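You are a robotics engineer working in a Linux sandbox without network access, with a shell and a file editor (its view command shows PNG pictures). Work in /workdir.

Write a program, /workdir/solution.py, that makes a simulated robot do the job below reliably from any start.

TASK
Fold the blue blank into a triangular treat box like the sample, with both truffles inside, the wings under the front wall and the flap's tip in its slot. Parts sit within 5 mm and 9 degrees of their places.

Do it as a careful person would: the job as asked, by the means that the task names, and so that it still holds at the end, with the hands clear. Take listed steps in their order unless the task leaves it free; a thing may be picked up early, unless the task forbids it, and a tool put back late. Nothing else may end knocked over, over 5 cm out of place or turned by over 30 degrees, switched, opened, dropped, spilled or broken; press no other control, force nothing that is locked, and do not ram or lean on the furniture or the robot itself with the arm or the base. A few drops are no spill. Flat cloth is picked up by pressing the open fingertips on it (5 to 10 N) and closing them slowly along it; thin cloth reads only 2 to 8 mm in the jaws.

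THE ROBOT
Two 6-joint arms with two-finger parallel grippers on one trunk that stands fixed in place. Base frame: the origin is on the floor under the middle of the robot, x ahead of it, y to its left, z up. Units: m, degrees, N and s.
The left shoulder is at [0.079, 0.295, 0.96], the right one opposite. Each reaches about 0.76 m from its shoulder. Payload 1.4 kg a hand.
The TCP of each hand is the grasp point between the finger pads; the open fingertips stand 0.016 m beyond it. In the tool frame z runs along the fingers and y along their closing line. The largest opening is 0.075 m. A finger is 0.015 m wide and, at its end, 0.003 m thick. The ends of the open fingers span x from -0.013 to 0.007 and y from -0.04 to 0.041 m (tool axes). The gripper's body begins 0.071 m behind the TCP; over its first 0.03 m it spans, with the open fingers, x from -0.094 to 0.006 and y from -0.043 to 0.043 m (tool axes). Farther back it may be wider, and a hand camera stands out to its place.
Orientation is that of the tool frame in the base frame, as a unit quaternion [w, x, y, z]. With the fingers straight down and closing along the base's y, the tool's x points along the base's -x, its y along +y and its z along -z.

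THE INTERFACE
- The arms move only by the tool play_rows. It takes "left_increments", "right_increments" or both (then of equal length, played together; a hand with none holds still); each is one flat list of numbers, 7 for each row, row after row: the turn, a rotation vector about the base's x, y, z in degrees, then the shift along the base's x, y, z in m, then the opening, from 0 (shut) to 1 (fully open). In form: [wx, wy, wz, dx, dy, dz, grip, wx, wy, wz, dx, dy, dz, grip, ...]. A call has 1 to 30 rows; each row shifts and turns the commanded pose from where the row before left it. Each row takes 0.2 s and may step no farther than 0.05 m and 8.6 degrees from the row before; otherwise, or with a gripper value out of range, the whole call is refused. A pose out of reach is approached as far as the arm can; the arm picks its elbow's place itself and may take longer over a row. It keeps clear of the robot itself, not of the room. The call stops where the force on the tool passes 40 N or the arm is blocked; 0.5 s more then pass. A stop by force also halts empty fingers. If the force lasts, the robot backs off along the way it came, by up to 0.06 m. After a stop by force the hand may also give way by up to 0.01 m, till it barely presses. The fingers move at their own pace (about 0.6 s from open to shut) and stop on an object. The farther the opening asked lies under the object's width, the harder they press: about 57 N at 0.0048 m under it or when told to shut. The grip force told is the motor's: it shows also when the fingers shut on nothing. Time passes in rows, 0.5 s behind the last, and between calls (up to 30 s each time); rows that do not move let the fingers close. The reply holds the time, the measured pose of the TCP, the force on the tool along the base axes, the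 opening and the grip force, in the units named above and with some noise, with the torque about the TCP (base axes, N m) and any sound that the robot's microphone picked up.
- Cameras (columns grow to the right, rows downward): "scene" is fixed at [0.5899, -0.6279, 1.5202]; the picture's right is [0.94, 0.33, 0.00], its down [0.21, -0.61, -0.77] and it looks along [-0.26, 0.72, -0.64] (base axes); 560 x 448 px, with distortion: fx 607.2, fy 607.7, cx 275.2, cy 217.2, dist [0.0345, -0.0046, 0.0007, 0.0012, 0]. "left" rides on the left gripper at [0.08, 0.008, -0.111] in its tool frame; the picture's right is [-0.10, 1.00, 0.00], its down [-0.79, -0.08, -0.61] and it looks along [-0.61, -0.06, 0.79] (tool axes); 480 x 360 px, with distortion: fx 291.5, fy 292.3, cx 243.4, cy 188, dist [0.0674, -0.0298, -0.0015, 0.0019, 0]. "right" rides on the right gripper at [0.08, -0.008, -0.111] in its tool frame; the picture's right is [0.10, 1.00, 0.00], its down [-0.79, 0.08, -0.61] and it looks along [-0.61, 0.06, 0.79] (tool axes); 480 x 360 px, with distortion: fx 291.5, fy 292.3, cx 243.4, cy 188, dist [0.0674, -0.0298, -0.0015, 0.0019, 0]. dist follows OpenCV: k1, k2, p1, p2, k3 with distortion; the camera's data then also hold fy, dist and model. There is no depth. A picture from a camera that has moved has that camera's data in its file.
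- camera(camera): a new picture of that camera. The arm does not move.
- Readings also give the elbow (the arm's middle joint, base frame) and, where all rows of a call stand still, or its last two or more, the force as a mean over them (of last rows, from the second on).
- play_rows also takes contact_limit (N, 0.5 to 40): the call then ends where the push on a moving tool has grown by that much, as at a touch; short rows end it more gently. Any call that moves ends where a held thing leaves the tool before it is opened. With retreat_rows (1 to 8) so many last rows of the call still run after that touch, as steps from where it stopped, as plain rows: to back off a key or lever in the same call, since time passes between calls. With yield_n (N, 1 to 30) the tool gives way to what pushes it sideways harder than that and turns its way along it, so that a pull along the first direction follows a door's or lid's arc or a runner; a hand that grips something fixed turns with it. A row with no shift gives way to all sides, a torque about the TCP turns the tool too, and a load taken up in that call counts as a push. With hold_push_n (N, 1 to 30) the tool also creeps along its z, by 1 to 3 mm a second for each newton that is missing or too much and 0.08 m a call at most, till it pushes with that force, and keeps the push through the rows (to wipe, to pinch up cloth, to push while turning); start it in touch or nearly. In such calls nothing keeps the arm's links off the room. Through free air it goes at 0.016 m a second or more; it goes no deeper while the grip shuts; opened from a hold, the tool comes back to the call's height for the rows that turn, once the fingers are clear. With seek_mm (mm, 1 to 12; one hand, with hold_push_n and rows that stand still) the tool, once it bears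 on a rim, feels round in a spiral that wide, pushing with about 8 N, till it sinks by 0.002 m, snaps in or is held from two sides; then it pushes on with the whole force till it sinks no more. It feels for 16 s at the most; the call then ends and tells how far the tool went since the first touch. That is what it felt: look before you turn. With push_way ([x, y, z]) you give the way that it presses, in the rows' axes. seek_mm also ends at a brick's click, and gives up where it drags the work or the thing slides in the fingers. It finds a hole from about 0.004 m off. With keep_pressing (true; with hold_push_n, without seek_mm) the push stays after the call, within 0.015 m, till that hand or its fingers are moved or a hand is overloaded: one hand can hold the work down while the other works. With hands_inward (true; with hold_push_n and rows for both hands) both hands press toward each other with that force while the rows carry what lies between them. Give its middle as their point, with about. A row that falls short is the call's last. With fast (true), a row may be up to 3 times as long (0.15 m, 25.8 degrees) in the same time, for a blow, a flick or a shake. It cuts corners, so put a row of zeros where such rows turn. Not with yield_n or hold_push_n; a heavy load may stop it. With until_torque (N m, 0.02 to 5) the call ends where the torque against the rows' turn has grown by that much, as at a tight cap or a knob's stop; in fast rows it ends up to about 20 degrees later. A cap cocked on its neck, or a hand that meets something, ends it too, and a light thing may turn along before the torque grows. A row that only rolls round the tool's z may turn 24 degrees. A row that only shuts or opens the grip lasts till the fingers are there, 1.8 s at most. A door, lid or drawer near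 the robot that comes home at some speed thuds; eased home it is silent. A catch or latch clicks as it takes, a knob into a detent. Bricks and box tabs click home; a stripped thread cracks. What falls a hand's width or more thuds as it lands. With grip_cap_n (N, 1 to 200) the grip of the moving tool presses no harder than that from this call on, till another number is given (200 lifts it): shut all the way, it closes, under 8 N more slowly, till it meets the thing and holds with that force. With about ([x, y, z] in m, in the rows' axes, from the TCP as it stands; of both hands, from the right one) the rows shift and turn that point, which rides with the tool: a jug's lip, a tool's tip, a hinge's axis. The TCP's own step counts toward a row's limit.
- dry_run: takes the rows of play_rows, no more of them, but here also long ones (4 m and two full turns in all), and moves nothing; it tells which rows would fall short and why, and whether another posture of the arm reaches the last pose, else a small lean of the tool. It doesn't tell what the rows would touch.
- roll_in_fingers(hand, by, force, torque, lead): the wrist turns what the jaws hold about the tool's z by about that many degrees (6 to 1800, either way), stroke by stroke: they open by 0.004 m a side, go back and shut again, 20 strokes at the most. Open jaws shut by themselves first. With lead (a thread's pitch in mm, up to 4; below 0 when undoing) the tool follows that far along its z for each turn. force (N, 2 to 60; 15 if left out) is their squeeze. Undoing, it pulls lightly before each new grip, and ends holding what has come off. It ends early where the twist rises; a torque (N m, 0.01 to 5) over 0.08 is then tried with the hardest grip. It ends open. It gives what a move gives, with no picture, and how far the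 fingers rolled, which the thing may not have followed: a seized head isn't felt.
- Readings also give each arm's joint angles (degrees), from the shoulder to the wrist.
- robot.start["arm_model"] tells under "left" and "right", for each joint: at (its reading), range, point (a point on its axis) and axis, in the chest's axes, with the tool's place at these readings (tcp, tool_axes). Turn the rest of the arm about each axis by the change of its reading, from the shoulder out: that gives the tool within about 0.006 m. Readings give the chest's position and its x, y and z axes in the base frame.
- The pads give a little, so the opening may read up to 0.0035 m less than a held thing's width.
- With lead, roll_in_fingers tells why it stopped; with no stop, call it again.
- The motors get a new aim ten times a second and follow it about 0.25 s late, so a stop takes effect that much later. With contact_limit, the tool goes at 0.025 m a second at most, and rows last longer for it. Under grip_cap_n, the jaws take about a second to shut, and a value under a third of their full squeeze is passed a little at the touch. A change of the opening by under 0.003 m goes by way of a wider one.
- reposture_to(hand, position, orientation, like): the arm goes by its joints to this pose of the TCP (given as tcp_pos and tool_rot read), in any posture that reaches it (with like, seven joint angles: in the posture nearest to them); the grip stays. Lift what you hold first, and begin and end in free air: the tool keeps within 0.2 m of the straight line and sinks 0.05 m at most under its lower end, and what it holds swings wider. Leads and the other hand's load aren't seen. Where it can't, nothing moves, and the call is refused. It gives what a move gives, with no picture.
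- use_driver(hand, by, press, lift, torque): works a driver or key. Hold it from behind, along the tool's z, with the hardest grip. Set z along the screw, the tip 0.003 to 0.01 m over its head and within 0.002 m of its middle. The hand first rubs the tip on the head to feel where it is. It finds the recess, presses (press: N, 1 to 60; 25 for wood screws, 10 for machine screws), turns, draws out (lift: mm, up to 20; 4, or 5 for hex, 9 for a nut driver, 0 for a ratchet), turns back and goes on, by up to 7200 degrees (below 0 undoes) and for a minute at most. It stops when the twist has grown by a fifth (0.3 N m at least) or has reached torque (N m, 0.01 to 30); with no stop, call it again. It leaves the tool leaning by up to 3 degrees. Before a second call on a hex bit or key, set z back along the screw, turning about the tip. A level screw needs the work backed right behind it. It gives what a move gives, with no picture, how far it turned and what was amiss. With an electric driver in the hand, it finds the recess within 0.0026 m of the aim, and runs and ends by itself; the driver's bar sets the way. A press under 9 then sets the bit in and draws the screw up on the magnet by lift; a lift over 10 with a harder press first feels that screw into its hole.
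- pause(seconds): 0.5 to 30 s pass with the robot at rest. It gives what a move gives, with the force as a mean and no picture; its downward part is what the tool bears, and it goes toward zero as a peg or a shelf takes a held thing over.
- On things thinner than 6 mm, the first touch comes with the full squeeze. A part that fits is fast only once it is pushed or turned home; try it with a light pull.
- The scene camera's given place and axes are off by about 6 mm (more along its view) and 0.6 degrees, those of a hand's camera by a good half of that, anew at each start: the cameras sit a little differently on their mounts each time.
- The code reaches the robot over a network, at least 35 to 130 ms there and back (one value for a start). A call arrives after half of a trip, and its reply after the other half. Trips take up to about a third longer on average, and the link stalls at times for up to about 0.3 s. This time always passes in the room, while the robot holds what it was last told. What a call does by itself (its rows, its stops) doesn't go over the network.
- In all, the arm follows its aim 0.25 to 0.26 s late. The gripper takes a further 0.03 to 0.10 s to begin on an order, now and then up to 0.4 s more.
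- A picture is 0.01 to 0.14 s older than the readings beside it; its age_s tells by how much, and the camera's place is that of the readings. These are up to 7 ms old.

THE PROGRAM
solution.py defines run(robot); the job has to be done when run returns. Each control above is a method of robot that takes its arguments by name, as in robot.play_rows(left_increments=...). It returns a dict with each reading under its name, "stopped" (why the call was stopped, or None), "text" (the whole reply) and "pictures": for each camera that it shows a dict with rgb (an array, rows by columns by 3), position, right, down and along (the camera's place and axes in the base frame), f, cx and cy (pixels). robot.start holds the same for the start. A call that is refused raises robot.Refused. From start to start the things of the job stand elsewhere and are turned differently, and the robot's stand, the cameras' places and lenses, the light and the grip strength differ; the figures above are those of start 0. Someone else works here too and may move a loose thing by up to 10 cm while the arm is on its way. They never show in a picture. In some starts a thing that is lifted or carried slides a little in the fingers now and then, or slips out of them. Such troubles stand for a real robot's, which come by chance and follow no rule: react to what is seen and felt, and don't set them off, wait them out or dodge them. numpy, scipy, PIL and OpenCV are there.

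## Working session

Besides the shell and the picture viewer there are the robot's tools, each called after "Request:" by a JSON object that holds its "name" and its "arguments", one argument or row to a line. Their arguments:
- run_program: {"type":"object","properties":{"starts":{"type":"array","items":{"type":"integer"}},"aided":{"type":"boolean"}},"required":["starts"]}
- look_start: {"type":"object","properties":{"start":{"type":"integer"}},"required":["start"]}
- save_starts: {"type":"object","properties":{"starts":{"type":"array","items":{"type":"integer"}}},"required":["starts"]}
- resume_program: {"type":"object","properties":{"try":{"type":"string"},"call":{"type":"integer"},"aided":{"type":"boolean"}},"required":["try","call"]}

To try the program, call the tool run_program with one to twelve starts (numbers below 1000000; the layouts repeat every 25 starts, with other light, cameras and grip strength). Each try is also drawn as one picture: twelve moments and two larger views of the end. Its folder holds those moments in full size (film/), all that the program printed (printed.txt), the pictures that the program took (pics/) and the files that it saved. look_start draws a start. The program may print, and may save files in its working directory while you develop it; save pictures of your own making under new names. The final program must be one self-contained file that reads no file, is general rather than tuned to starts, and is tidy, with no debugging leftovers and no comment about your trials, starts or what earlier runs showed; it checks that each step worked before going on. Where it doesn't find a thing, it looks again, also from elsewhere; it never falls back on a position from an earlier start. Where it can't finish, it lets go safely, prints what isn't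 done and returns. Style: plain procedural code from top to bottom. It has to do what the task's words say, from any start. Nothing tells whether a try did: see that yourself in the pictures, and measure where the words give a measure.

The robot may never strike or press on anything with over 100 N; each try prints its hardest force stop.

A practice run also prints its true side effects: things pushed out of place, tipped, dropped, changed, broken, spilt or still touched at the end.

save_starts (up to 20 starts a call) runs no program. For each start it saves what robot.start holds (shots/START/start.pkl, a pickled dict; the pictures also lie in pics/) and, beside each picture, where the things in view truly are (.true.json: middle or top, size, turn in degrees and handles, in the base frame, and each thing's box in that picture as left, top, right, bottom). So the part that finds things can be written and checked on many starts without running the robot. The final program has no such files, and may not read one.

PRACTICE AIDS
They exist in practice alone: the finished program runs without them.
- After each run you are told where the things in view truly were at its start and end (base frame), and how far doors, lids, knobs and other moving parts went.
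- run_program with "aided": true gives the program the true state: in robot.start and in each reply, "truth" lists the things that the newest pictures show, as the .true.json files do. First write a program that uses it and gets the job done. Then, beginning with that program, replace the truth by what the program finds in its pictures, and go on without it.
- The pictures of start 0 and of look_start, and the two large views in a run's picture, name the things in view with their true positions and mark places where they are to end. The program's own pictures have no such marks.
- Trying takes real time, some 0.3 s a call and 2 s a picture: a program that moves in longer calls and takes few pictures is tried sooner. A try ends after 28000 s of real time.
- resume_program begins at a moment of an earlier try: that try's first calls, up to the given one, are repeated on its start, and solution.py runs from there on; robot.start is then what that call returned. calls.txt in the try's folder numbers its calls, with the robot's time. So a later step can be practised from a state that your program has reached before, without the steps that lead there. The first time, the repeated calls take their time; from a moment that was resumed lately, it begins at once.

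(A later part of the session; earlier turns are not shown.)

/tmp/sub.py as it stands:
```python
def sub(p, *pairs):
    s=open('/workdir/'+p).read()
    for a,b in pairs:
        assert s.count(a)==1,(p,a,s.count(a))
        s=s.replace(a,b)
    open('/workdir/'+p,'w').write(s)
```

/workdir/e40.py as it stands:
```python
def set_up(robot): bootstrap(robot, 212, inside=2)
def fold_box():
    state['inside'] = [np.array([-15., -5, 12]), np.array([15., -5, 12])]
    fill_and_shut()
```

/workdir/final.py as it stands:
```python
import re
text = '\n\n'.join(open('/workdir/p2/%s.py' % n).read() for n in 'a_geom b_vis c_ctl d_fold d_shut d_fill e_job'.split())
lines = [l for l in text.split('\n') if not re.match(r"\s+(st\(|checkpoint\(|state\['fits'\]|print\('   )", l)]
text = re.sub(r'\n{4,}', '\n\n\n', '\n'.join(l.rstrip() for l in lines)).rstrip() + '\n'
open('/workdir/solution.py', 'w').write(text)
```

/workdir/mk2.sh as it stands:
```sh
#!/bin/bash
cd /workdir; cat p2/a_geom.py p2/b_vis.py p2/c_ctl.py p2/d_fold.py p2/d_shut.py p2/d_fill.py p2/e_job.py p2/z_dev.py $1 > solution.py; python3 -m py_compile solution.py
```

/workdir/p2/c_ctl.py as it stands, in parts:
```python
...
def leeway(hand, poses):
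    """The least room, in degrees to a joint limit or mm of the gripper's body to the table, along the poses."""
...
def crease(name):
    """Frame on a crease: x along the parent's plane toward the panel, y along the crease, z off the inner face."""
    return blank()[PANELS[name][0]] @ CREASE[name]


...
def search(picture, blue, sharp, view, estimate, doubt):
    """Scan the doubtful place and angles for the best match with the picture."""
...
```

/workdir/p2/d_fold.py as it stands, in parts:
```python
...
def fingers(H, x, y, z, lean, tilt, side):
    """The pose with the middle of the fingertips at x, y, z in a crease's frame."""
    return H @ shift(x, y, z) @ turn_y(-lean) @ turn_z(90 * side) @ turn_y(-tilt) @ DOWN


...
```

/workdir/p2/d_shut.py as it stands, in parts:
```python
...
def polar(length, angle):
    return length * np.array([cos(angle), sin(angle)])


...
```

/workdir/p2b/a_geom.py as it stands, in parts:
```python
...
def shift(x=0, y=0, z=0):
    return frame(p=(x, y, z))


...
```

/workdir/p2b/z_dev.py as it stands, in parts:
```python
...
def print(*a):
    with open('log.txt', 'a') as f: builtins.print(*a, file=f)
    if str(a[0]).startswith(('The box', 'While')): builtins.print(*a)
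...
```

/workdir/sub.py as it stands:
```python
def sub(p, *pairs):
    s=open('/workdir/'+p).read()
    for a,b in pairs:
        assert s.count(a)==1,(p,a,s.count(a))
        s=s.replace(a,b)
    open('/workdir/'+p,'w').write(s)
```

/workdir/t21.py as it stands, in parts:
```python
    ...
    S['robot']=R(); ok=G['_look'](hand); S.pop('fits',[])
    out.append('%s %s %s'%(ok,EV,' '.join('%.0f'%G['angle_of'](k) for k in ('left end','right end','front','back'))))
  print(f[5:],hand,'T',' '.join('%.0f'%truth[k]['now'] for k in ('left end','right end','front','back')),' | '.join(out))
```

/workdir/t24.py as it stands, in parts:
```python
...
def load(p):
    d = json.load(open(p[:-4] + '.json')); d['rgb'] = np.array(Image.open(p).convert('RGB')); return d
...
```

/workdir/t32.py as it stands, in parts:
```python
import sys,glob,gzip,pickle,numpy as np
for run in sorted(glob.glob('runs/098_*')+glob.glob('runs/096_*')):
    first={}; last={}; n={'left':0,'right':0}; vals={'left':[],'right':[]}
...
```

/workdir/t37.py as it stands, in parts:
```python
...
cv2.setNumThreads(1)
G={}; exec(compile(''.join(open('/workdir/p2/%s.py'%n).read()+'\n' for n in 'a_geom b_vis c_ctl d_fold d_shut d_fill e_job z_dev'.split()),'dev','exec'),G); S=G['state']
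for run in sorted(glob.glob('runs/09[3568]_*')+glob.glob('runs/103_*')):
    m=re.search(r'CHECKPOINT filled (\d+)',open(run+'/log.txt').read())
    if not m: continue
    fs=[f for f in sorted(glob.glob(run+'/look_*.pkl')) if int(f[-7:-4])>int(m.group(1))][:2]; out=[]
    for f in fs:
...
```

```bash
cd /workdir && cut -c1-200 runs/109_start212/log.txt | grep -v '^   seen' | head -110
```

```text
Ll 17 True 68/91 b39.5 x2 j [ 1.8 26.4  2.7] [476 215 -23] T 464 205 -18 front=51 back=70 flap=26 tip=98 Rend=91 Lend=92 Rwing=81 Lwing=82 ERR back+51
Ll 19 True 115/129 b4.5 x2 j [-1.7  2.4 -0.4] [475 211 -20] T 464 205 -18  
Ll 21 True 104/105 b3.8  j [ 1.7 -1.  -0.5] [473 211 -19] T 464 205 -18  
Lr 24 True 120/133 b40.3 x2 j [ 7.3  3.2 -8.1] [472 209 -19] T 464 205 -18  
Lr 26 True 90/96 b3.3  j [-2.5  4.5  1.8] [471 202 -20] T 464 205 -18  
Lr 28 True 118/123 b3.5  j [ 3.4 -0.2 -0.1] [470 200 -20] T 464 205 -18  
CHECKPOINT filled 30
Ll 33 True 138/141 b1.7  j [-0.3 -0.   0.2] [470 200 -20] T 464 205 -18  
Lr 36 True 122/130 b1.9  j [-0.4  0.4  0.5] [470 200 -20] T 464 205 -18  
   into ((15, -8), (40, 12, -15)) -7.607161624182493
   truffle [520.1  10.4 764. ] [array([518.8,  10.1, 764. ])] (25, 0, 0) 4 [array([464., 226., 761.]), array([519.,  20., 760.])]
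   truffle [518.8  10.1 764. ] [array([516.8,   9.7, 764. ])] (25, 0, 0) 4 [array([464., 226., 761.]), array([519.,  20., 760.])]
  around 52 w 38.9 f 0.0 F [-2.2 -1.1 -0.3] tip [ 106.8 -163.1    7.5] T 464 205 -18 
  gripped 54 w 24.4 f 5.7 F [ 1.  -0.4 -0.1] tip [ 108.2 -160.4    8.5] T 464 205 -18 
Lr 57 True 78/80 b2.2  j [ 4.1 -1.2  0.2] [470 200 -19] T 464 205 -18  
  over 63 w 24.4 f 6.1 F [ 1.6  2.1 -0.4] tip [11.2 -1.8 41. ] T 464 205 -18 
  down 65 w 24.4 f 5.6 F [-5.  -4.7  2.1] tip [15.7 -2.9 13.3] T 466 204 -17 Rend=86
  released 67 w 32.8 f 0.1 F [-1.1 -1.   1.4] tip [16.3 -2.  10.5] T 467 203 -16 Rend=79
Lr 70 True 128/140 b2.4 x2 j [-8.5  2.8 -0.9] [474 196 -17] T 467 203 -16  
CHECKPOINT filled 70
Ll 73 True 154/154 b4.1  j [ 0.6 -0.4 -0.2] [473 197 -18] T 467 203 -16  
Lr 76 True 129/141 b1.3 x2 j [-1.2  0.7  1. ] [474 197 -18] T 467 203 -16  
shutting the box: the right end is out of reach
Ll 82 True 150/152 b1.0  j [-0.1 -0.3 -0.4] [474 197 -18] T 467 203 -16  
Lr 85 True 129/140 b3.7 x2 j [-0.1 -0.1 -0.2] [474 198 -17] T 467 203 -16  
shutting the box: the right end is out of reach
Ll 91 True 155/158 b1.1  j [0.5 0.2 0.1] [473 198 -17] T 467 203 -16  
Lr 94 True 127/138 b3.7 x2 j [-1.   0.2  0.1] [474 198 -17] T 467 203 -16  
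shutting the box: the right end is out of reach
Ll 100 True 155/160 b1.0  j [-0.  -0.3 -0. ] [474 198 -17] T 467 203 -16  
Lr 103 True 129/140 b3.7 x2 j [-0.3  0.1  0. ] [474 198 -17] T 467 203 -16  
Lr 107 True 100/106 b1.8  j [0.7 0.4 0. ] [474 198 -18] T 467 203 -16  
Ll 110 True 68/68 b2.2  j [ 0.6 -0.3  0.6] [473 197 -17] T 467 203 -16  
  before 121 w 0.0 f 43.8 F [0.8 0.  1.8] tip [41.5  4.7 37.1] T 468 203 -16 
  pushed L [16.7  4.6 32.1] [19.5  0.  46.1] R [20.7 -0.  34. ] 123 w 75.0 f 0.1 F [-6.3 -7.1  2.4] tip [21.3  7.6 39. ] T 476 206 -16 front=72 back=75
  pushed L [ 2.   5.6 31.2] [ 3.9  0.  44.9] R [ 2.8 -0.  31.2] 125 w 75.0 f 0.1 F [-7.1 -8.4  1.2] tip [ 3.4  6.6 36.4] T 476 205 -16 t4 front=86 back=104
  pushed L [-8.4  5.6 26.6] [-7.2  0.  35.3] R [-7.5 -0.  28.8] 127 w 75.0 f 0.0 F [-7.5 -9.1  1.3] tip [-7.2  6.3 33.2] T 476 204 -17 front=106 back=120 Rwing=85
  pushed L [-15.9   4.3  26.1] [-17.4   0.   31.6] R [-12.5  -0.   27.4] 129 w 75.0 f 1.0 F [ -9.  -11.5   1.5] tip [-15.4   6.3  38.6] T 476 196 -17 front=120 flap=19 Rwing=95 Lwing=88
  spread 131 w 58.5 f 0.1 F [ 6.5  5.1 -1.3] tip [-39.3   2.3  50.7] T 475 196 -15 flap=37
  flap 133 w 37.8 f 1.6 F [5.8 3.8 0.6] tip [-35.8  -0.1  39.2] T 476 199 -17 flap=110
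   !! 134 heard: click
  home 135 w 30.5 f 3.3 F [5.4 3.3 2.5] tip [-32.9  -0.2  39.1] T 476 200 -16 flap=121 Lwing=89
Ll 141 True 42/44 b2.0  j [-8.6 -2.7 -1.2] [481 196 -18] T 478 203 -17  ERR Rend+13
Lr 144 True 23/23 b3.9  j [-2.3  0.1 -0.5] [482 196 -18] T 478 203 -17  ERR Rend+13
Lr 145 True 30/31 b2.0  j [ 0.1 -0.1  0.3] [482 196 -18] T 478 203 -17  
shutting the box: the right end is out of reach
Ll 151 True 64/67 b1.6  j [-0.7  0.4 -0.5] [483 195 -18] T 478 203 -17  ERR front-19
Lr 154 True 20/20 b4.0  j [ 0.6 -0.  -0.3] [482 195 -18] T 478 203 -17  ERR Rend+13
Lr 155 True 31/31 b2.0  j [-0.1 -0.3  0.3] [483 196 -18] T 478 203 -17  
shutting the box: the right end is out of reach
Ll 161 True 59/64 b1.2  j [ 0.2 -0.2 -0.1] [483 196 -18] T 478 203 -17  ERR front-19
Lr 164 True 23/23 b4.0  j [ 0.8  0.2 -0.1] [483 196 -18] T 478 203 -17  ERR Rend+13
Lr 165 True 31/31 b2.0  j [-0.  -0.3  0.2] [483 196 -18] T 478 203 -17  
shutting the box: the right end is out of reach
Ll 171 True 62/65 b1.3  j [-0.4  0.4 -0.2] [483 195 -18] T 478 203 -17  ERR front-19
Lr 174 True 20/20 b4.0  j [-0.2 -0.1 -0.4] [483 195 -18] T 478 203 -17  ERR Rend+13
Lr 175 True 31/31 b2.1  j [-0.  -0.4  0.3] [483 196 -18] T 478 203 -17  
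shutting the box: the right end is out of reach
Ll 181 True 65/68 b1.3  j [ 0.1  0.1 -0.1] [484 195 -18] T 478 203 -17  ERR front-20
Lr 184 True 21/21 b4.0  j [ 0.6 -0.  -0.2] [483 196 -18] T 478 203 -17  ERR Rend+13
Lr 185 True 29/29 b2.0  j [-0.  -0.2  0.2] [483 196 -18] T 478 203 -17  
The box is not finished; 2 of 2 truffles are inside. Stopped while shutting the box: it did not work in 8 tries.
```

```bash
cd /workdir && sed -n 140,385p p2/d_fold.py
```

```text
    if arm['width'] > 3 or arm['width'] < 0.1 and arm['squeeze'] < 1.12 * arm['empty squeeze']:
        state['doubt'][name] = 20
        raise Trouble('the fingers missed the ' + name)


def slope_of(*names):
    return sum(angle_of(n) for n in names)


def at_tip(way, tilt, drop=0, spot=None):
    """The pose that pinches the tip near its crease, the fingers at this angle to the table."""
    H = crease('tip') @ turn_y(slope_of('back', 'flap')) @ shift(z=-drop)
    spot = way if spot is None else spot
    return fingers(H, 3.5 * cos(spot), 0, 3.5 * sin(spot), way - 90, tilt, outward(H))


def inspect_tip(expected):
    """Look at the tip nearly edge-on, where its angle shows best."""
    def pose(tilt):
        return at_tip(min(130, slope_of('back', 'flap') + expected + 22), tilt) @ shift(z=-35)
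    tilt = choose('left', lambda t: [pose(t)], TILTS, 'the tip')
    state['doubt'].update(flap=8, back=6)
    expect('tip', expected, 20)
    aim('left', lambda: pose(tilt), 30)
    expect('tip', expected, 25)
    if not look('left'):
        raise Trouble('the tip is not to be seen')
    expect('tip', angle_of('tip'), 0.5)


def turn_tip(deepest, last, height):
    """Pinch the tip, which stands off the table, turn it to the deepest slope at that height, and back to the last."""
    def around(tilt):
        return at_tip(first, tilt, spot=slope_of('back', 'flap', 'tip'))
    first, drop = max(42, slope_of('back', 'flap', 'tip')), crease('tip')[2, 3] - TABLE - height
    tilt = choose('left', lambda t: [around(t) @ shift(z=-20), around(t), at_tip(deepest, t, drop)], TILTS, 'the tip')
    aim('left', lambda: around(tilt) @ shift(z=-35), 30)
    move('left', around(tilt) @ shift(z=-12), opening=16, step=10)
    settle('left')
    look('left')
    move('left', around(tilt), step=5)
    settle('left')
    st('around', cam='left', name='tip')
    grip('left', 0)
    st('pinched', cam='left', name='tip')
    check_pinch('tip')
    there = [at_tip(first + (deepest - first) * t, tilt, drop * min(1, 1.5 * t)) for t in np.linspace(0.1, 1, 12)]
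    back = [at_tip(deepest + (last - deepest) * t, tilt, drop * (1 - t)) for t in np.linspace(0.2, 1, 5)]
    move('left', *there, turn=8)
    st('rolled', cam='left', name='tip')
    move('left', *back, turn=8, still=1)
    grip('left', 10, still=2)
    back_off('left')
    may_have_moved(10, 5)


def held(name, depth, y, angle, tilt, side, place=None, lag=0):
    """The pose that pinches a panel at this angle, depth from its crease; lag turns the hand on about the pinch."""
    moved = np.eye(4) if place is None else shift(place[0], place[1], TABLE) @ turn_z(place[2]) @ inv(blank()['base'])
    return fingers(moved @ crease(name), depth * cos(angle), y, depth * sin(angle), angle - 90 + lag, tilt, side)


def reach_for(name, length, y, angle, tilt, side):
    """The pose from which the fingers slide over a raised panel's edge."""
    return held(name, length, y, angle_of(name), tilt, side, lag=angle - angle_of(name)) @ shift(z=-8)


def pinch(name, length, y, tilt, side, angle, opening=24):
    """Take a raised panel by its edge, bringing it to the given angle; gives the depth of the pinch from the crease."""
    def approach():
        now = angle_of(name)
        slant, inset = angle - now, min(14, (length * sin(now) - 6) / sin(angle))
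        along, aside = inset / cos(slant), inset * np.tan(np.radians(abs(slant)))
        return held(name, length - along, y, now, tilt, side, lag=slant), aside, along
    aim('left', lambda: approach()[0] @ shift(z=-45), 30)
    pose, spread, inset = approach()
    across = np.sign(angle - angle_of(name)) * np.sign(pose[:3, 1] @ crease(name)[:3, 0])
    pose = pose @ shift(y=across * spread / 2)
    move('left', pose @ shift(z=-15), pose, opening=spread + opening, step=10)
    settle('left', 1.5)
    st('around', cam='left', name=name)
    if off_aim('left') > 6:
        raise Trouble('the fingers did not get around the ' + name)
    depth = length - inset
    steps = [held(name, depth, y, a, tilt, side, lag=angle - a) for a in np.linspace(angle_of(name), angle, 4)]
    move('left', *steps, opening=[spread + 3, max(spread / 2, 0), 0, 0], step=30, still=3)
    st('pinched', cam='left', name=name)
    check_pinch(name)
    return depth


def let_go(name, expected, spread):
    """Release a pinched panel, and see from straight behind its edge where it has sprung to."""
    grip('left', 14, still=2)
    back_off('left', 40)
    expect(name, expected, spread)
    may_have_moved(15, 8)
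    look('left')


def fold(name, depths):
    """Pinch a lifted panel and bend it over; the table holds the base."""
    side, length, start = outward(crease(name)), LENGTH[name], max(52, angle_of(name))
    deepest, tilt = choose('left', lambda option: [reach_for(name, length, 0, start, option[1], side)] + [
        held(name, length - 14, 0, a, option[1], side) for a in (start, 90, option[0])],
        [(deepest, tilt) for deepest in depths for tilt in TILTS], 'the ' + name)
    depth = pinch(name, length, 0, tilt, side, start, 14)
    move('left', *[held(name, depth, 0, a, tilt, side) for a in np.linspace(start, deepest, 14)], press=1, turn=8, still=3)
    st('folded', cam='left', name=name)
    move('left', *[held(name, depth, 0, a, tilt, side) for a in np.linspace(deepest, rest_angle(deepest), 10)], turn=8)
    let_go(name, rest_angle(deepest), 6)


def way_to(place, count=8):
    """Places of the blank from where it is to the given one."""
    now = state['estimate'][PLACE]
    return np.linspace(now, (*place[:2], now[2] + wrap(place[2] - now[2])), count)


def carry(place, ends=ENDS):
    """Pinch a standing end behind its wing and slide the blank toward a place, as far as the arm can in one grip."""
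    def poses(option):
        share, angle, tilt, name, y, side = option
        return [reach_for(name, 46, y, angle_of(name), tilt, side)] + [
            held(name, 32, y, a, tilt, side, stop) for a, stop in zip([angle_of(name)] + [angle] * share, way_to(place, 7))]
    options = [(share, angle, tilt, name, 11 * back, side * back) for share in (6, 5, 4, 3) for angle in (100, 90, 110)
               for tilt, side in ((0, 1), (12, 1), (25, -1), (35, -1)) for name, back in zip(ENDS, (-1, 1))
               if name in ends and angle_of(name) > 60]
    share, angle, tilt, name, y, side = choose('left', poses, options, 'the blank\'s next place')
    depth = pinch(name, 46, y, tilt, side, angle_of(name))
    stops = way_to(place, 13)[:2 * share + 1]
    move('left', *[held(name, depth, y, angle, tilt, side, stop) for stop in stops], turn=6, step=10)
    state['estimate'][PLACE] = stops[-1]
    let_go(name, min(angle, max(angle_of(name), 90)), 8)


def raise_wall(name):
    """Pinch the near end and tip the base over a long wall's crease; the table holds that wall."""
    def poses(option):
        deepest, turn, tilt, side = option
        place = state['estimate'][PLACE] + (0, 0, turn)
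        H = panel_frames(place, np.zeros(len(FOLDS)))['base'] @ CREASE[name]
        turned = held('left end', 32, -11, 97, tilt, side, place)
        return [reach_for('left end', 46, -11, angle_of('left end'), tilt, side), held('left end', 32, -11, 97, tilt, side),
                *[H @ turn_y(a) @ inv(H) @ turned for a in np.linspace(0, deepest, 8)]]
    depths, grips = ((54,), ((12, -1), (17, -1))) if name == 'back' else ((66, 58), ((35, 1), (45, 1), (0, -1), (-10, -1)))
    options = [(deepest, turn, *hold) for deepest in depths for hold in grips for turn in (0, 8, -8, 16, -16)]
    deepest, turn, tilt, side = option = choose('left', poses, options, 'the ' + name)
    pinch('left end', 46, -11, tilt, side, angle_of('left end'))
    path = poses(option)[1:]
    move('left', *path, turn=8)
    st('tipped %s' % (option,), cam='left')
    move('left', *path[:0:-1], turn=8)
    state['estimate'][PLACE] += (0, 0, turn)
    expect(name, rest_angle(deepest), 8)
    let_go('left end', 92, 8)
    state['doubt'][name] = 6


def on_wing(name, angle, end_angle):
    """The pose that pinches a wing, the fingers pointing down its crease, with the wing and its end at these angles."""
    end = PANELS[name][0]
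    H = crease(end) @ turn_y(-end_angle) @ inv(CREASE[end]) @ CREASE[name]
    up = np.sign(H[2, 1])
    return H @ turn_y(-angle) @ shift(16, up * 9) @ turn_x(-90 * up) @ DOWN @ turn_y(6)


def fold_wing(name):
    """Pinch the wing of a standing end and roll it inward, pressing the blank on the table so that it stays.

    The end leans outward meanwhile, or the wing's corner would meet the base."""
    end = PANELS[name][0]

    def through(*keys):
        return [on_wing(name, *key) for a, b in zip(keys, keys[1:])
                for key in np.linspace(a, b, 2 + int(np.hypot(*np.subtract(b, a)) / 8))[1:]]

    def there(deepest):
        now = angle_of(name), angle_of(end)
        return [on_wing(name, *now) @ shift(z=-22), on_wing(name, *now),
                *through(now, (max(now[0], 50), now[1]), (125, 73), (deepest, 73))]

    def back(deepest):
        return through((deepest, 73), (125, 75), (rest_angle(deepest) + 4, 100))
    deepest = choose('left', lambda d: there(d) + back(d), (158, 152, 146, 140), 'the ' + name)
    aim('left', lambda: there(deepest)[0] @ shift(z=-23), 24)
    path, way_back = there(deepest), back(deepest)
    move('left', *path[:2], opening=16, step=10)
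    settle('left', 1.5)
    st('around %s' % (deepest,), cam='left', name=name)
    grip('left', 0)
    st('pinched', name=name)
    check_pinch(name)
    state['doubt'][name] = 40
    move('left', *path[1:], press=8, turn=8.4)
    st('rolled %d' % deepest, cam='left', name=name)
    expect(name, rest_angle(deepest), 20)
    move('left', *way_back, press=8, turn=8.4, still=0)
    move('left', way_back[-1], still=1)
    st('back', cam='left', name=name)
    state['doubt'][end] = 3
    let_go(name, rest_angle(deepest) - 4, 12)


def scoop_path(name, deepest):
    """Where the inner finger pins the parent, the (lean, opening) of each row, and the angle reached."""
    length, first = LENGTH[name], angle_of(name)
    pinned = min(FULL_OPENING - 4 - length * cos(first), max(length + 3, 28))
    deepest = min(deepest, np.degrees(np.arccos(max(-1, (1 - pinned) / length))))
    keys = [(2, pinned + max(0, length * cos(first)) + 4)]
    for angle in np.arange(first + 10, 100, 10):
        x, z = pinned + length * cos(angle), length * sin(angle)
        lean = np.degrees(np.arctan2(z, x) - np.arcsin(length * sin(first) / np.hypot(x, z)))
        if first < 55 and angle - lean < 62:
            keys.append((lean, x * cos(lean) + z * sin(lean) - 2))
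    touch, over = max(6, min(pinned, length) / 2), -1 if name == 'tip' else CARD / 2
    for x, z in ((0, min(12, length / 2)), (touch * cos(deepest), touch * sin(deepest) + over)):
        keys.append((np.degrees(np.arctan2(z, pinned + x)), np.hypot(z, pinned + x)))
    leans, openings = np.array(keys[::-1]).T
    steps = np.linspace(openings[-1], openings[0], 1 + max(2, int((openings[-1] - openings[0]) / JAW_STEP)))
    return pinned, list(zip(np.interp(steps, np.maximum.accumulate(openings), leans), steps)), deepest


def scoop(name, y, deepest):
    """Pin the parent with one finger and sweep a raised panel over with the other; False if the jaws stalled."""
    def poses(tilt):
        pinned, rows, _ = scoop_path(name, deepest)
        return [astride(name, -pinned, y, *row, tilt) for row in (rows[0], max(rows))]
    tilt = choose('left', poses, TILTS, 'the ' + name)
    aim('left', lambda: shift(z=height_of(name) + 25) @ poses(tilt)[0], FULL_OPENING)
    pinned, rows, reached = scoop_path(name, deepest)
    path, openings = [astride(name, -pinned, y, *row, tilt) for row in rows], [row[1] for row in rows]
    move('left', shift(z=6) @ path[0], opening=openings[0], step=12)
    settle('left')
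    move('left', path[0], press=10, still=1)
    st('pinned %.0f reach %.0f' % (pinned, reached), name=name)
    move('left', *path[1:], opening=openings[1:], press=10, turn=4, still=4, cap=6)
    st('scooped', cam='left', name=name)
    stalled = state['left']['squeeze'] > 2
    move('left', *path[-3::-2], path[0], opening=openings[-3::-2] + openings[:1], press=10, turn=8, still=1)
    move('left', eased('left', shift(z=max(height_of(name), LENGTH[name]) + 15) @ path[0]), still=0)
    expect(name, max(angle_of(name), rest_angle(reached)), 6)
    may_have_moved(6, 3)
    return not stalled
```

```bash
cd /workdir && cat > t38.py <<'EOF'
import sys,glob,gzip,pickle,copy,re,numpy as np,cv2
cv2.setNumThreads(1)
G={}; exec(compile(''.join(open('/workdir/p2/%s.py'%n).read()+'\n' for n in 'a_geom b_vis c_ctl d_fold d_shut d_fill e_job z_dev'.split()),'dev','exec'),G); S=G['state']
globals().update({k:v for k,v in G.items() if k not in ('print',)})
def at_end(hand, angle, lean, tilt, side):
    x, z = polar(36, angle) + polar(3.5, angle - 90)
    return fingers(crease(hand + ' end'), x, 0, z, -lean, tilt, side)
def best(hand, opts):
    r=[]
    for hold in opts:
        b=shift(*22*crease(hand+' end')[:3,0])@at_end(hand,90,*hold)
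        r.append((round(leeway(hand,[shift(z=35)@b, at_end(hand,100,*hold)])),hold))
    return max(r)
old=[(lean, tilt, 1) for lean in (22, 17, 12) for tilt in (35, 40, 45, 50, 55)]
new=[(lean, tilt, 1) for lean in (7, 2, -3) for tilt in (35, 40, 45, 50, 55)]
for run in sorted(glob.glob('runs/098_*')+glob.glob('runs/103_*'))+['runs/109_start212']:
    m=re.search(r'CHECKPOINT filled (\d+)',open(run+'/log.txt').read())
    if not m: continue
    fs=[f for f in sorted(glob.glob(run+'/look_*.pkl')) if int(f[-7:-4])>int(m.group(1))]
    out=[]
    for f in (fs[1],fs[-1]):
        hand,before,pic,truth=pickle.load(gzip.open(f)); S.clear(); S.update(before)
        out.append('%s %s %s'%(np.round(S['estimate'][12:15]).astype(int),best('right',old),best('right',new)))
    print(run[5:].replace('start',''),' | '.join(out))
EOF
time python3 t38.py
```

```text
098_138 [441 197 -26] (16, (12, 55, 1)) (21, (2, 55, 1)) | [448 202 -28] (16, (12, 55, 1)) (21, (2, 55, 1))
098_139 [452 191 -19] (12, (12, 55, 1)) (19, (-3, 55, 1)) | [462 200 -22] (10, (12, 55, 1)) (17, (-3, 55, 1))
098_140 [478 173 -21] (10, (12, 55, 1)) (18, (-3, 55, 1)) | [491 178 -22] (5, (12, 55, 1)) (15, (-3, 55, 1))
098_141 [459  78 -25] (26, (12, 50, 1)) (31, (-3, 50, 1)) | [464  86 -25] (24, (12, 50, 1)) (30, (-3, 50, 1))
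098_142 [404 116 -29] (30, (12, 45, 1)) (34, (2, 50, 1)) | [420 139 -26] (28, (12, 50, 1)) (32, (-3, 50, 1))
098_143 [481  45 -37] (29, (12, 50, 1)) (34, (2, 50, 1)) | [491  47 -38] (29, (12, 50, 1)) (34, (-3, 50, 1))
098_144 [466  31 -23] (26, (12, 50, 1)) (33, (-3, 50, 1)) | [475  35 -23] (25, (12, 50, 1)) (32, (-3, 50, 1))
098_145 [481 144 -26] (16, (12, 55, 1)) (21, (2, 55, 1)) | [492 149 -27] (16, (12, 55, 1)) (21, (2, 55, 1))
098_146 [439 171 -19] (16, (12, 55, 1)) (21, (2, 55, 1)) | [441 174 -17] (16, (12, 55, 1)) (21, (2, 55, 1))
098_147 [443 178 -19] (16, (12, 55, 1)) (21, (2, 55, 1)) | [452 185 -20] (15, (12, 55, 1)) (20, (2, 55, 1))
103_148 [454 174 -24] (16, (12, 55, 1)) (21, (2, 55, 1)) | [463 175 -26] (16, (12, 55, 1)) (21, (2, 55, 1))
103_149 [476 122 -22] (16, (12, 55, 1)) (22, (-3, 50, 1)) | [482 127 -21] (16, (12, 55, 1)) (21, (2, 55, 1))
103_150 [446 165 -19] (16, (12, 55, 1)) (21, (2, 55, 1)) | [449 170 -20] (16, (12, 55, 1)) (21, (2, 55, 1))
103_151 [478  91 -26] (20, (12, 50, 1)) (27, (-3, 50, 1)) | [486  96 -28] (20, (12, 50, 1)) (26, (-3, 50, 1))
103_152 [469 161 -25] (16, (12, 55, 1)) (21, (2, 55, 1)) | [479 168 -26] (16, (12, 55, 1)) (20, (2, 55, 1))
103_153 [465 105 -26] (23, (12, 50, 1)) (28, (-3, 50, 1)) | [470 113 -26] (21, (12, 50, 1)) (27, (-3, 50, 1))
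103_154 [469  81 -31] (28, (12, 50, 1)) (32, (-3, 50, 1)) | [487  94 -30] (22, (12, 50, 1)) (27, (-3, 50, 1))
103_155 [435 145 -25] (24, (12, 50, 1)) (29, (-3, 50, 1)) | [444 153 -27] (23, (12, 50, 1)) (27, (-3, 50, 1))
103_156 [462 107 -24] (22, (12, 50, 1)) (28, (-3, 50, 1)) | [474 111 -26] (20, (12, 50, 1)) (26, (-3, 50, 1))
103_157 [472  91 -25] (22, (12, 50, 1)) (28, (-3, 50, 1)) | [480 101 -26] (19, (12, 50, 1)) (26, (-3, 50, 1))
109_212 [470 200 -20] (3, (12, 55, 1)) (14, (-3, 55, 1)) | [483 196 -18] (-90, (22, 55, 1)) (10, (-3, 55, 1))
real	0m7.376s
user	0m7.311s
sys	0m0.094s
```

```bash
cd /workdir && python3 - <<'EOF'
from sub import sub
sub('p2/d_shut.py', ("for lean in (22, 17, 12) for tilt", "for lean in (22, 17, 12, 7, 2) for tilt"))
EOF
./mk2.sh e40.py
```

```text
(no output)
```

Request:
{"name": "resume_program", "arguments": {
  "try": "106_start212",
  "call": 510,
  "aided": true
}}

```text
start 212: the program ran to its end; ended at 1202 s after 150 calls; force stops 0; side effects: none; picture: runs/110_start212/film.png
truly, at the start (base frame, m): blue box blank middle [0.557, 0.214, 0.751], turned 14.0 degrees; gold truffle middle [0.557, -0.045, 0.764], turned -100.0 degrees; gold truffle middle [0.53, -0.094, 0.764], turned -56.0 degrees; blue box blank left wing middle [0.483, 0.169, 0.751], turned to 0.0 degrees (shut 90.0, open 0.0); blue box blank left end middle [0.49, 0.198, 0.751], turned to 0.0 degrees (shut 90.0, open 0.0); blue box blank back middle [0.54, 0.283, 0.751], turned to 0.0 degrees (shut 120.0, open 0.0); blue box blank front middle [0.573, 0.147, 0.751], turned to 0.0 degrees (shut 120.0, open 0.0); blue box blank flap middle [0.528, 0.335, 0.751], turned to 0.0 degrees (shut 120.0, open 0.0); ruler middle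 [0.52, -0.48, 0.751], turned -10.0 degrees; blue box blank tip middle [0.52, 0.365, 0.751], turned to 0.0 degrees (shut 90.0, open 0.0); blue box blank right end middle [0.624, 0.231, 0.751], turned to 0.0 degrees (shut 90.0, open 0.0); blue box blank right wing middle [0.643, 0.208, 0.751], turned to 0.0 degrees (shut 90.0, open 0.0); truffle dish middle [0.552, -0.074, 0.754], turned -100.0 degrees; finished sample box middle [0.6, 0.492, 0.782], turned -80.0 degrees
truly, at the end (base frame, m): blue box blank middle [0.481, 0.207, 0.751], turned -21.0 degrees; blue box blank left end middle [0.435, 0.225, 0.77], turned to 91.9 degrees (shut 90.0, open 0.0); ruler middle [0.52, -0.48, 0.751], turned -10.0 degrees; blue box blank back middle [0.487, 0.222, 0.782], turned to 120.5 degrees (shut 120.0, open 0.0); blue box blank flap middle [0.477, 0.198, 0.798], turned to 120.5 degrees (shut 120.0, open 0.0); blue box blank front middle [0.475, 0.19, 0.78], turned to 120.1 degrees (shut 120.0, open 0.0); finished sample box middle [0.6, 0.492, 0.782], turned -80.0 degrees; blue box blank right end middle [0.527, 0.189, 0.77], turned to 91.3 degrees (shut 90.0, open 0.0); kitchen scale tare button middle [0.704, -0.515, 0.769], slid to -0.0 (shut 0.0, open 0.002); long blue card offcut middle [0.711, 0.471, 0.75], its own corners [[0.685, 0.523, 0.75], [0.71, 0.432, 0.75], [0.736, 0.456, 0.75], [0.736, 0.456, 0.75]], 100% lying open; truffle dish middle [0.552, -0.074, 0.754], turned -100.0 degrees
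truly, parts that move: blue box blank left wing turns from 90 (shut) to 0 (open) degrees: 0 at the start, 0 to 88.6 on the way, 88.2 at the end; blue box blank left end turns from 90 (shut) to 0 (open) degrees: 0 at the start, 0 to 99.1 on the way, 91.9 at the end; blue box blank back turns from 120 (shut) to 0 (open) degrees: 0 at the start, 0 to 120.6 on the way, 120.5 at the end; blue box blank front turns from 120 (shut) to 0 (open) degrees: 0 at the start, 0 to 120.3 on the way, 120.1 at the end; blue box blank flap turns from 120 (shut) to 0 (open) degrees: 0 at the start, 0 to 120.6 on the way, 120.5 at the end; blue box blank tip turns from 90 (shut) to 0 (open) degrees: 0 at the start, 0 to 98.3 on the way, 98.2 at the end; blue box blank right end turns from 90 (shut) to 0 (open) degrees: 0 at the start, 0 to 95.3 on the way, 91.3 at the end; blue box blank right wing turns from 90 (shut) to 0 (open) degrees: 0 at the start, 0 to 88.9 on the way, 88.5 at the end
The box is shut with both truffles inside.
```

```bash
cd /workdir && cp -r p2 p2_bak22 && python3 final.py && awk 'length>125{print FILENAME": "FNR": "length}' solution.py; diff final_v2.py solution.py; grep -nE "DEV|checkpoint|\bst\(|truth|open\(|pickle" solution.py; grep -n "print(" solution.py; wc -l solution.py; cp solution.py final_v3.py
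```

```text
1280a1281,1283
> 
>     def above(tilt):
>         return shift(z=45) @ at_back(stages[0, 2], 96, 8, tilt, -10)
1282c1285
<     tilt = choose('left', lambda t: [shift(z=45) @ left(t), left(t), at_back(100, PROP, 60, t),
---
>     tilt = choose('left', lambda t: [above(t), left(t), at_back(100, PROP, 60, t),
1287c1290
<     aim('left', lambda: shift(z=45) @ left(tilt) @ shift(z=8 - stages[0, 4]), 30)
---
>     aim('left', lambda: above(tilt), 30)
1345c1348
<                'right': [(lean, tilt, 1) for lean in (22, 17, 12) for tilt in (35, 40, 45, 50, 55)]}
---
>                'right': [(lean, tilt, 1) for lean in (22, 17, 12, 7, 2) for tilt in (35, 40, 45, 50, 55)]}
1399,1400c1402,1403
< def truffles_in_view(picture, floor):
<     return gold_balls(picture, tip_pose('right') @ state['right']['mount'], floor + MIDDLE)
---
> def truffles_in_view(hand, picture, floor):
>     return gold_balls(picture, tip_pose(hand) @ state[hand]['mount'], floor + MIDDLE)
1404,1405c1407,1408
<     """Whether a point, given in the blank's frame, is over the base."""
<     return (np.abs(spot[:2]) < (48, 33)).all()
---
>     """Whether a truffle's middle, given in the blank's frame, is between the walls."""
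>     return (np.abs(spot[:2]) < (42, 33)).all()
1410c1413
<     seen = truffles_in_view(state['robot'].camera(camera='right')['pictures']['right'], floor)
---
>     seen = truffles_in_view('right', state['robot'].camera(camera='right')['pictures']['right'], floor)
1414a1418,1425
> def truffles_inside(hand):
>     """The truffles in the box, going by the hand's last look. One that was put in and shows nowhere is hidden in it."""
>     seen = [apply(inv(blank()['base']), t) for t in truffles_in_view(hand, state[hand]['picture'], CARD)]
>     near = [t for t in seen if np.linalg.norm(t) < 125]
>     known = sorted(state['inside'], key=lambda t: min([np.linalg.norm(t - other) for other in near], default=0))
>     return [t for t in near if is_inside(t)] + known[len(near):][:max(0, 2 - len(seen))]
> 
> 
1416d1426
<     """Look into the box. A truffle that was put in and shows neither there nor beside it lies under a wing."""
1418,1421c1428
<     seen = [apply(inv(blank()['base']), t) for t in truffles_in_view(state['right']['picture'], CARD)]
<     seen = [t for t in seen if np.linalg.norm(t) < 125]
<     hidden = sorted(state['inside'], key=lambda t: min([np.linalg.norm(t - other) for other in seen], default=0))[len(seen):]
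<     state['inside'] = [t for t in seen if is_inside(t)] + hidden
---
>     state['inside'] = truffles_inside('right')
1696a1704
>     inside = truffles_inside('left')
1704a1713
>     state['inside'] = min(truffles_inside('right'), inside, key=len)
1742a1752,1768
> def fill_and_shut():
>     """Put the truffles in and shut the box; a truffle that turns out to lie outside is fetched again."""
>     def ajar():
>         return max(105 - angle_of('back'), 85 - lowest_end()) if len(state['inside']) >= 2 else 0
>     for _ in range(4):
>         park('left')
>         insist('putting the truffles in', lambda: 2 - len(state['inside']), fill, 8, review=count_truffles)
>         inspect_box()
>         insist('shutting the box', ajar, shut_box, 8, 4, inspect_box)
>         if len(state['inside']) >= 2 or is_latched():
>             break
>     if len(state['inside']) < 2:
>         raise Trouble('a truffle lies outside')
>     if state['tip outside']:
>         raise Trouble('the flap has caught with its tip outside the slot')
> 
> 
1754,1759c1780
<     park('left')
<     insist('putting the truffles in', lambda: 2 - len(state['inside']), fill, 8, review=count_truffles)
<     inspect_box()
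<     insist('shutting the box', lambda: max(105 - angle_of('back'), 85 - lowest_end()), shut_box, 8, 4, inspect_box)
<     if state['tip outside']:
<         raise Trouble('the flap has caught with its tip outside the slot')
---
>     fill_and_shut()
1782c1803
<         print('The box is not shut, and %d of 2 truffles are inside. Stopped while %s: %s.'
---
>         print('The box is not finished; %d of 2 truffles are inside. Stopped while %s: %s.'
1561:            print('%s: %s' % (what, trouble))
1794:            print('putting the truffle back: %s' % trouble)
1801:        print('The box is shut with both truffles inside.')
1803:        print('The box is not finished; %d of 2 truffles are inside. Stopped while %s: %s.'
1806 solution.py
```

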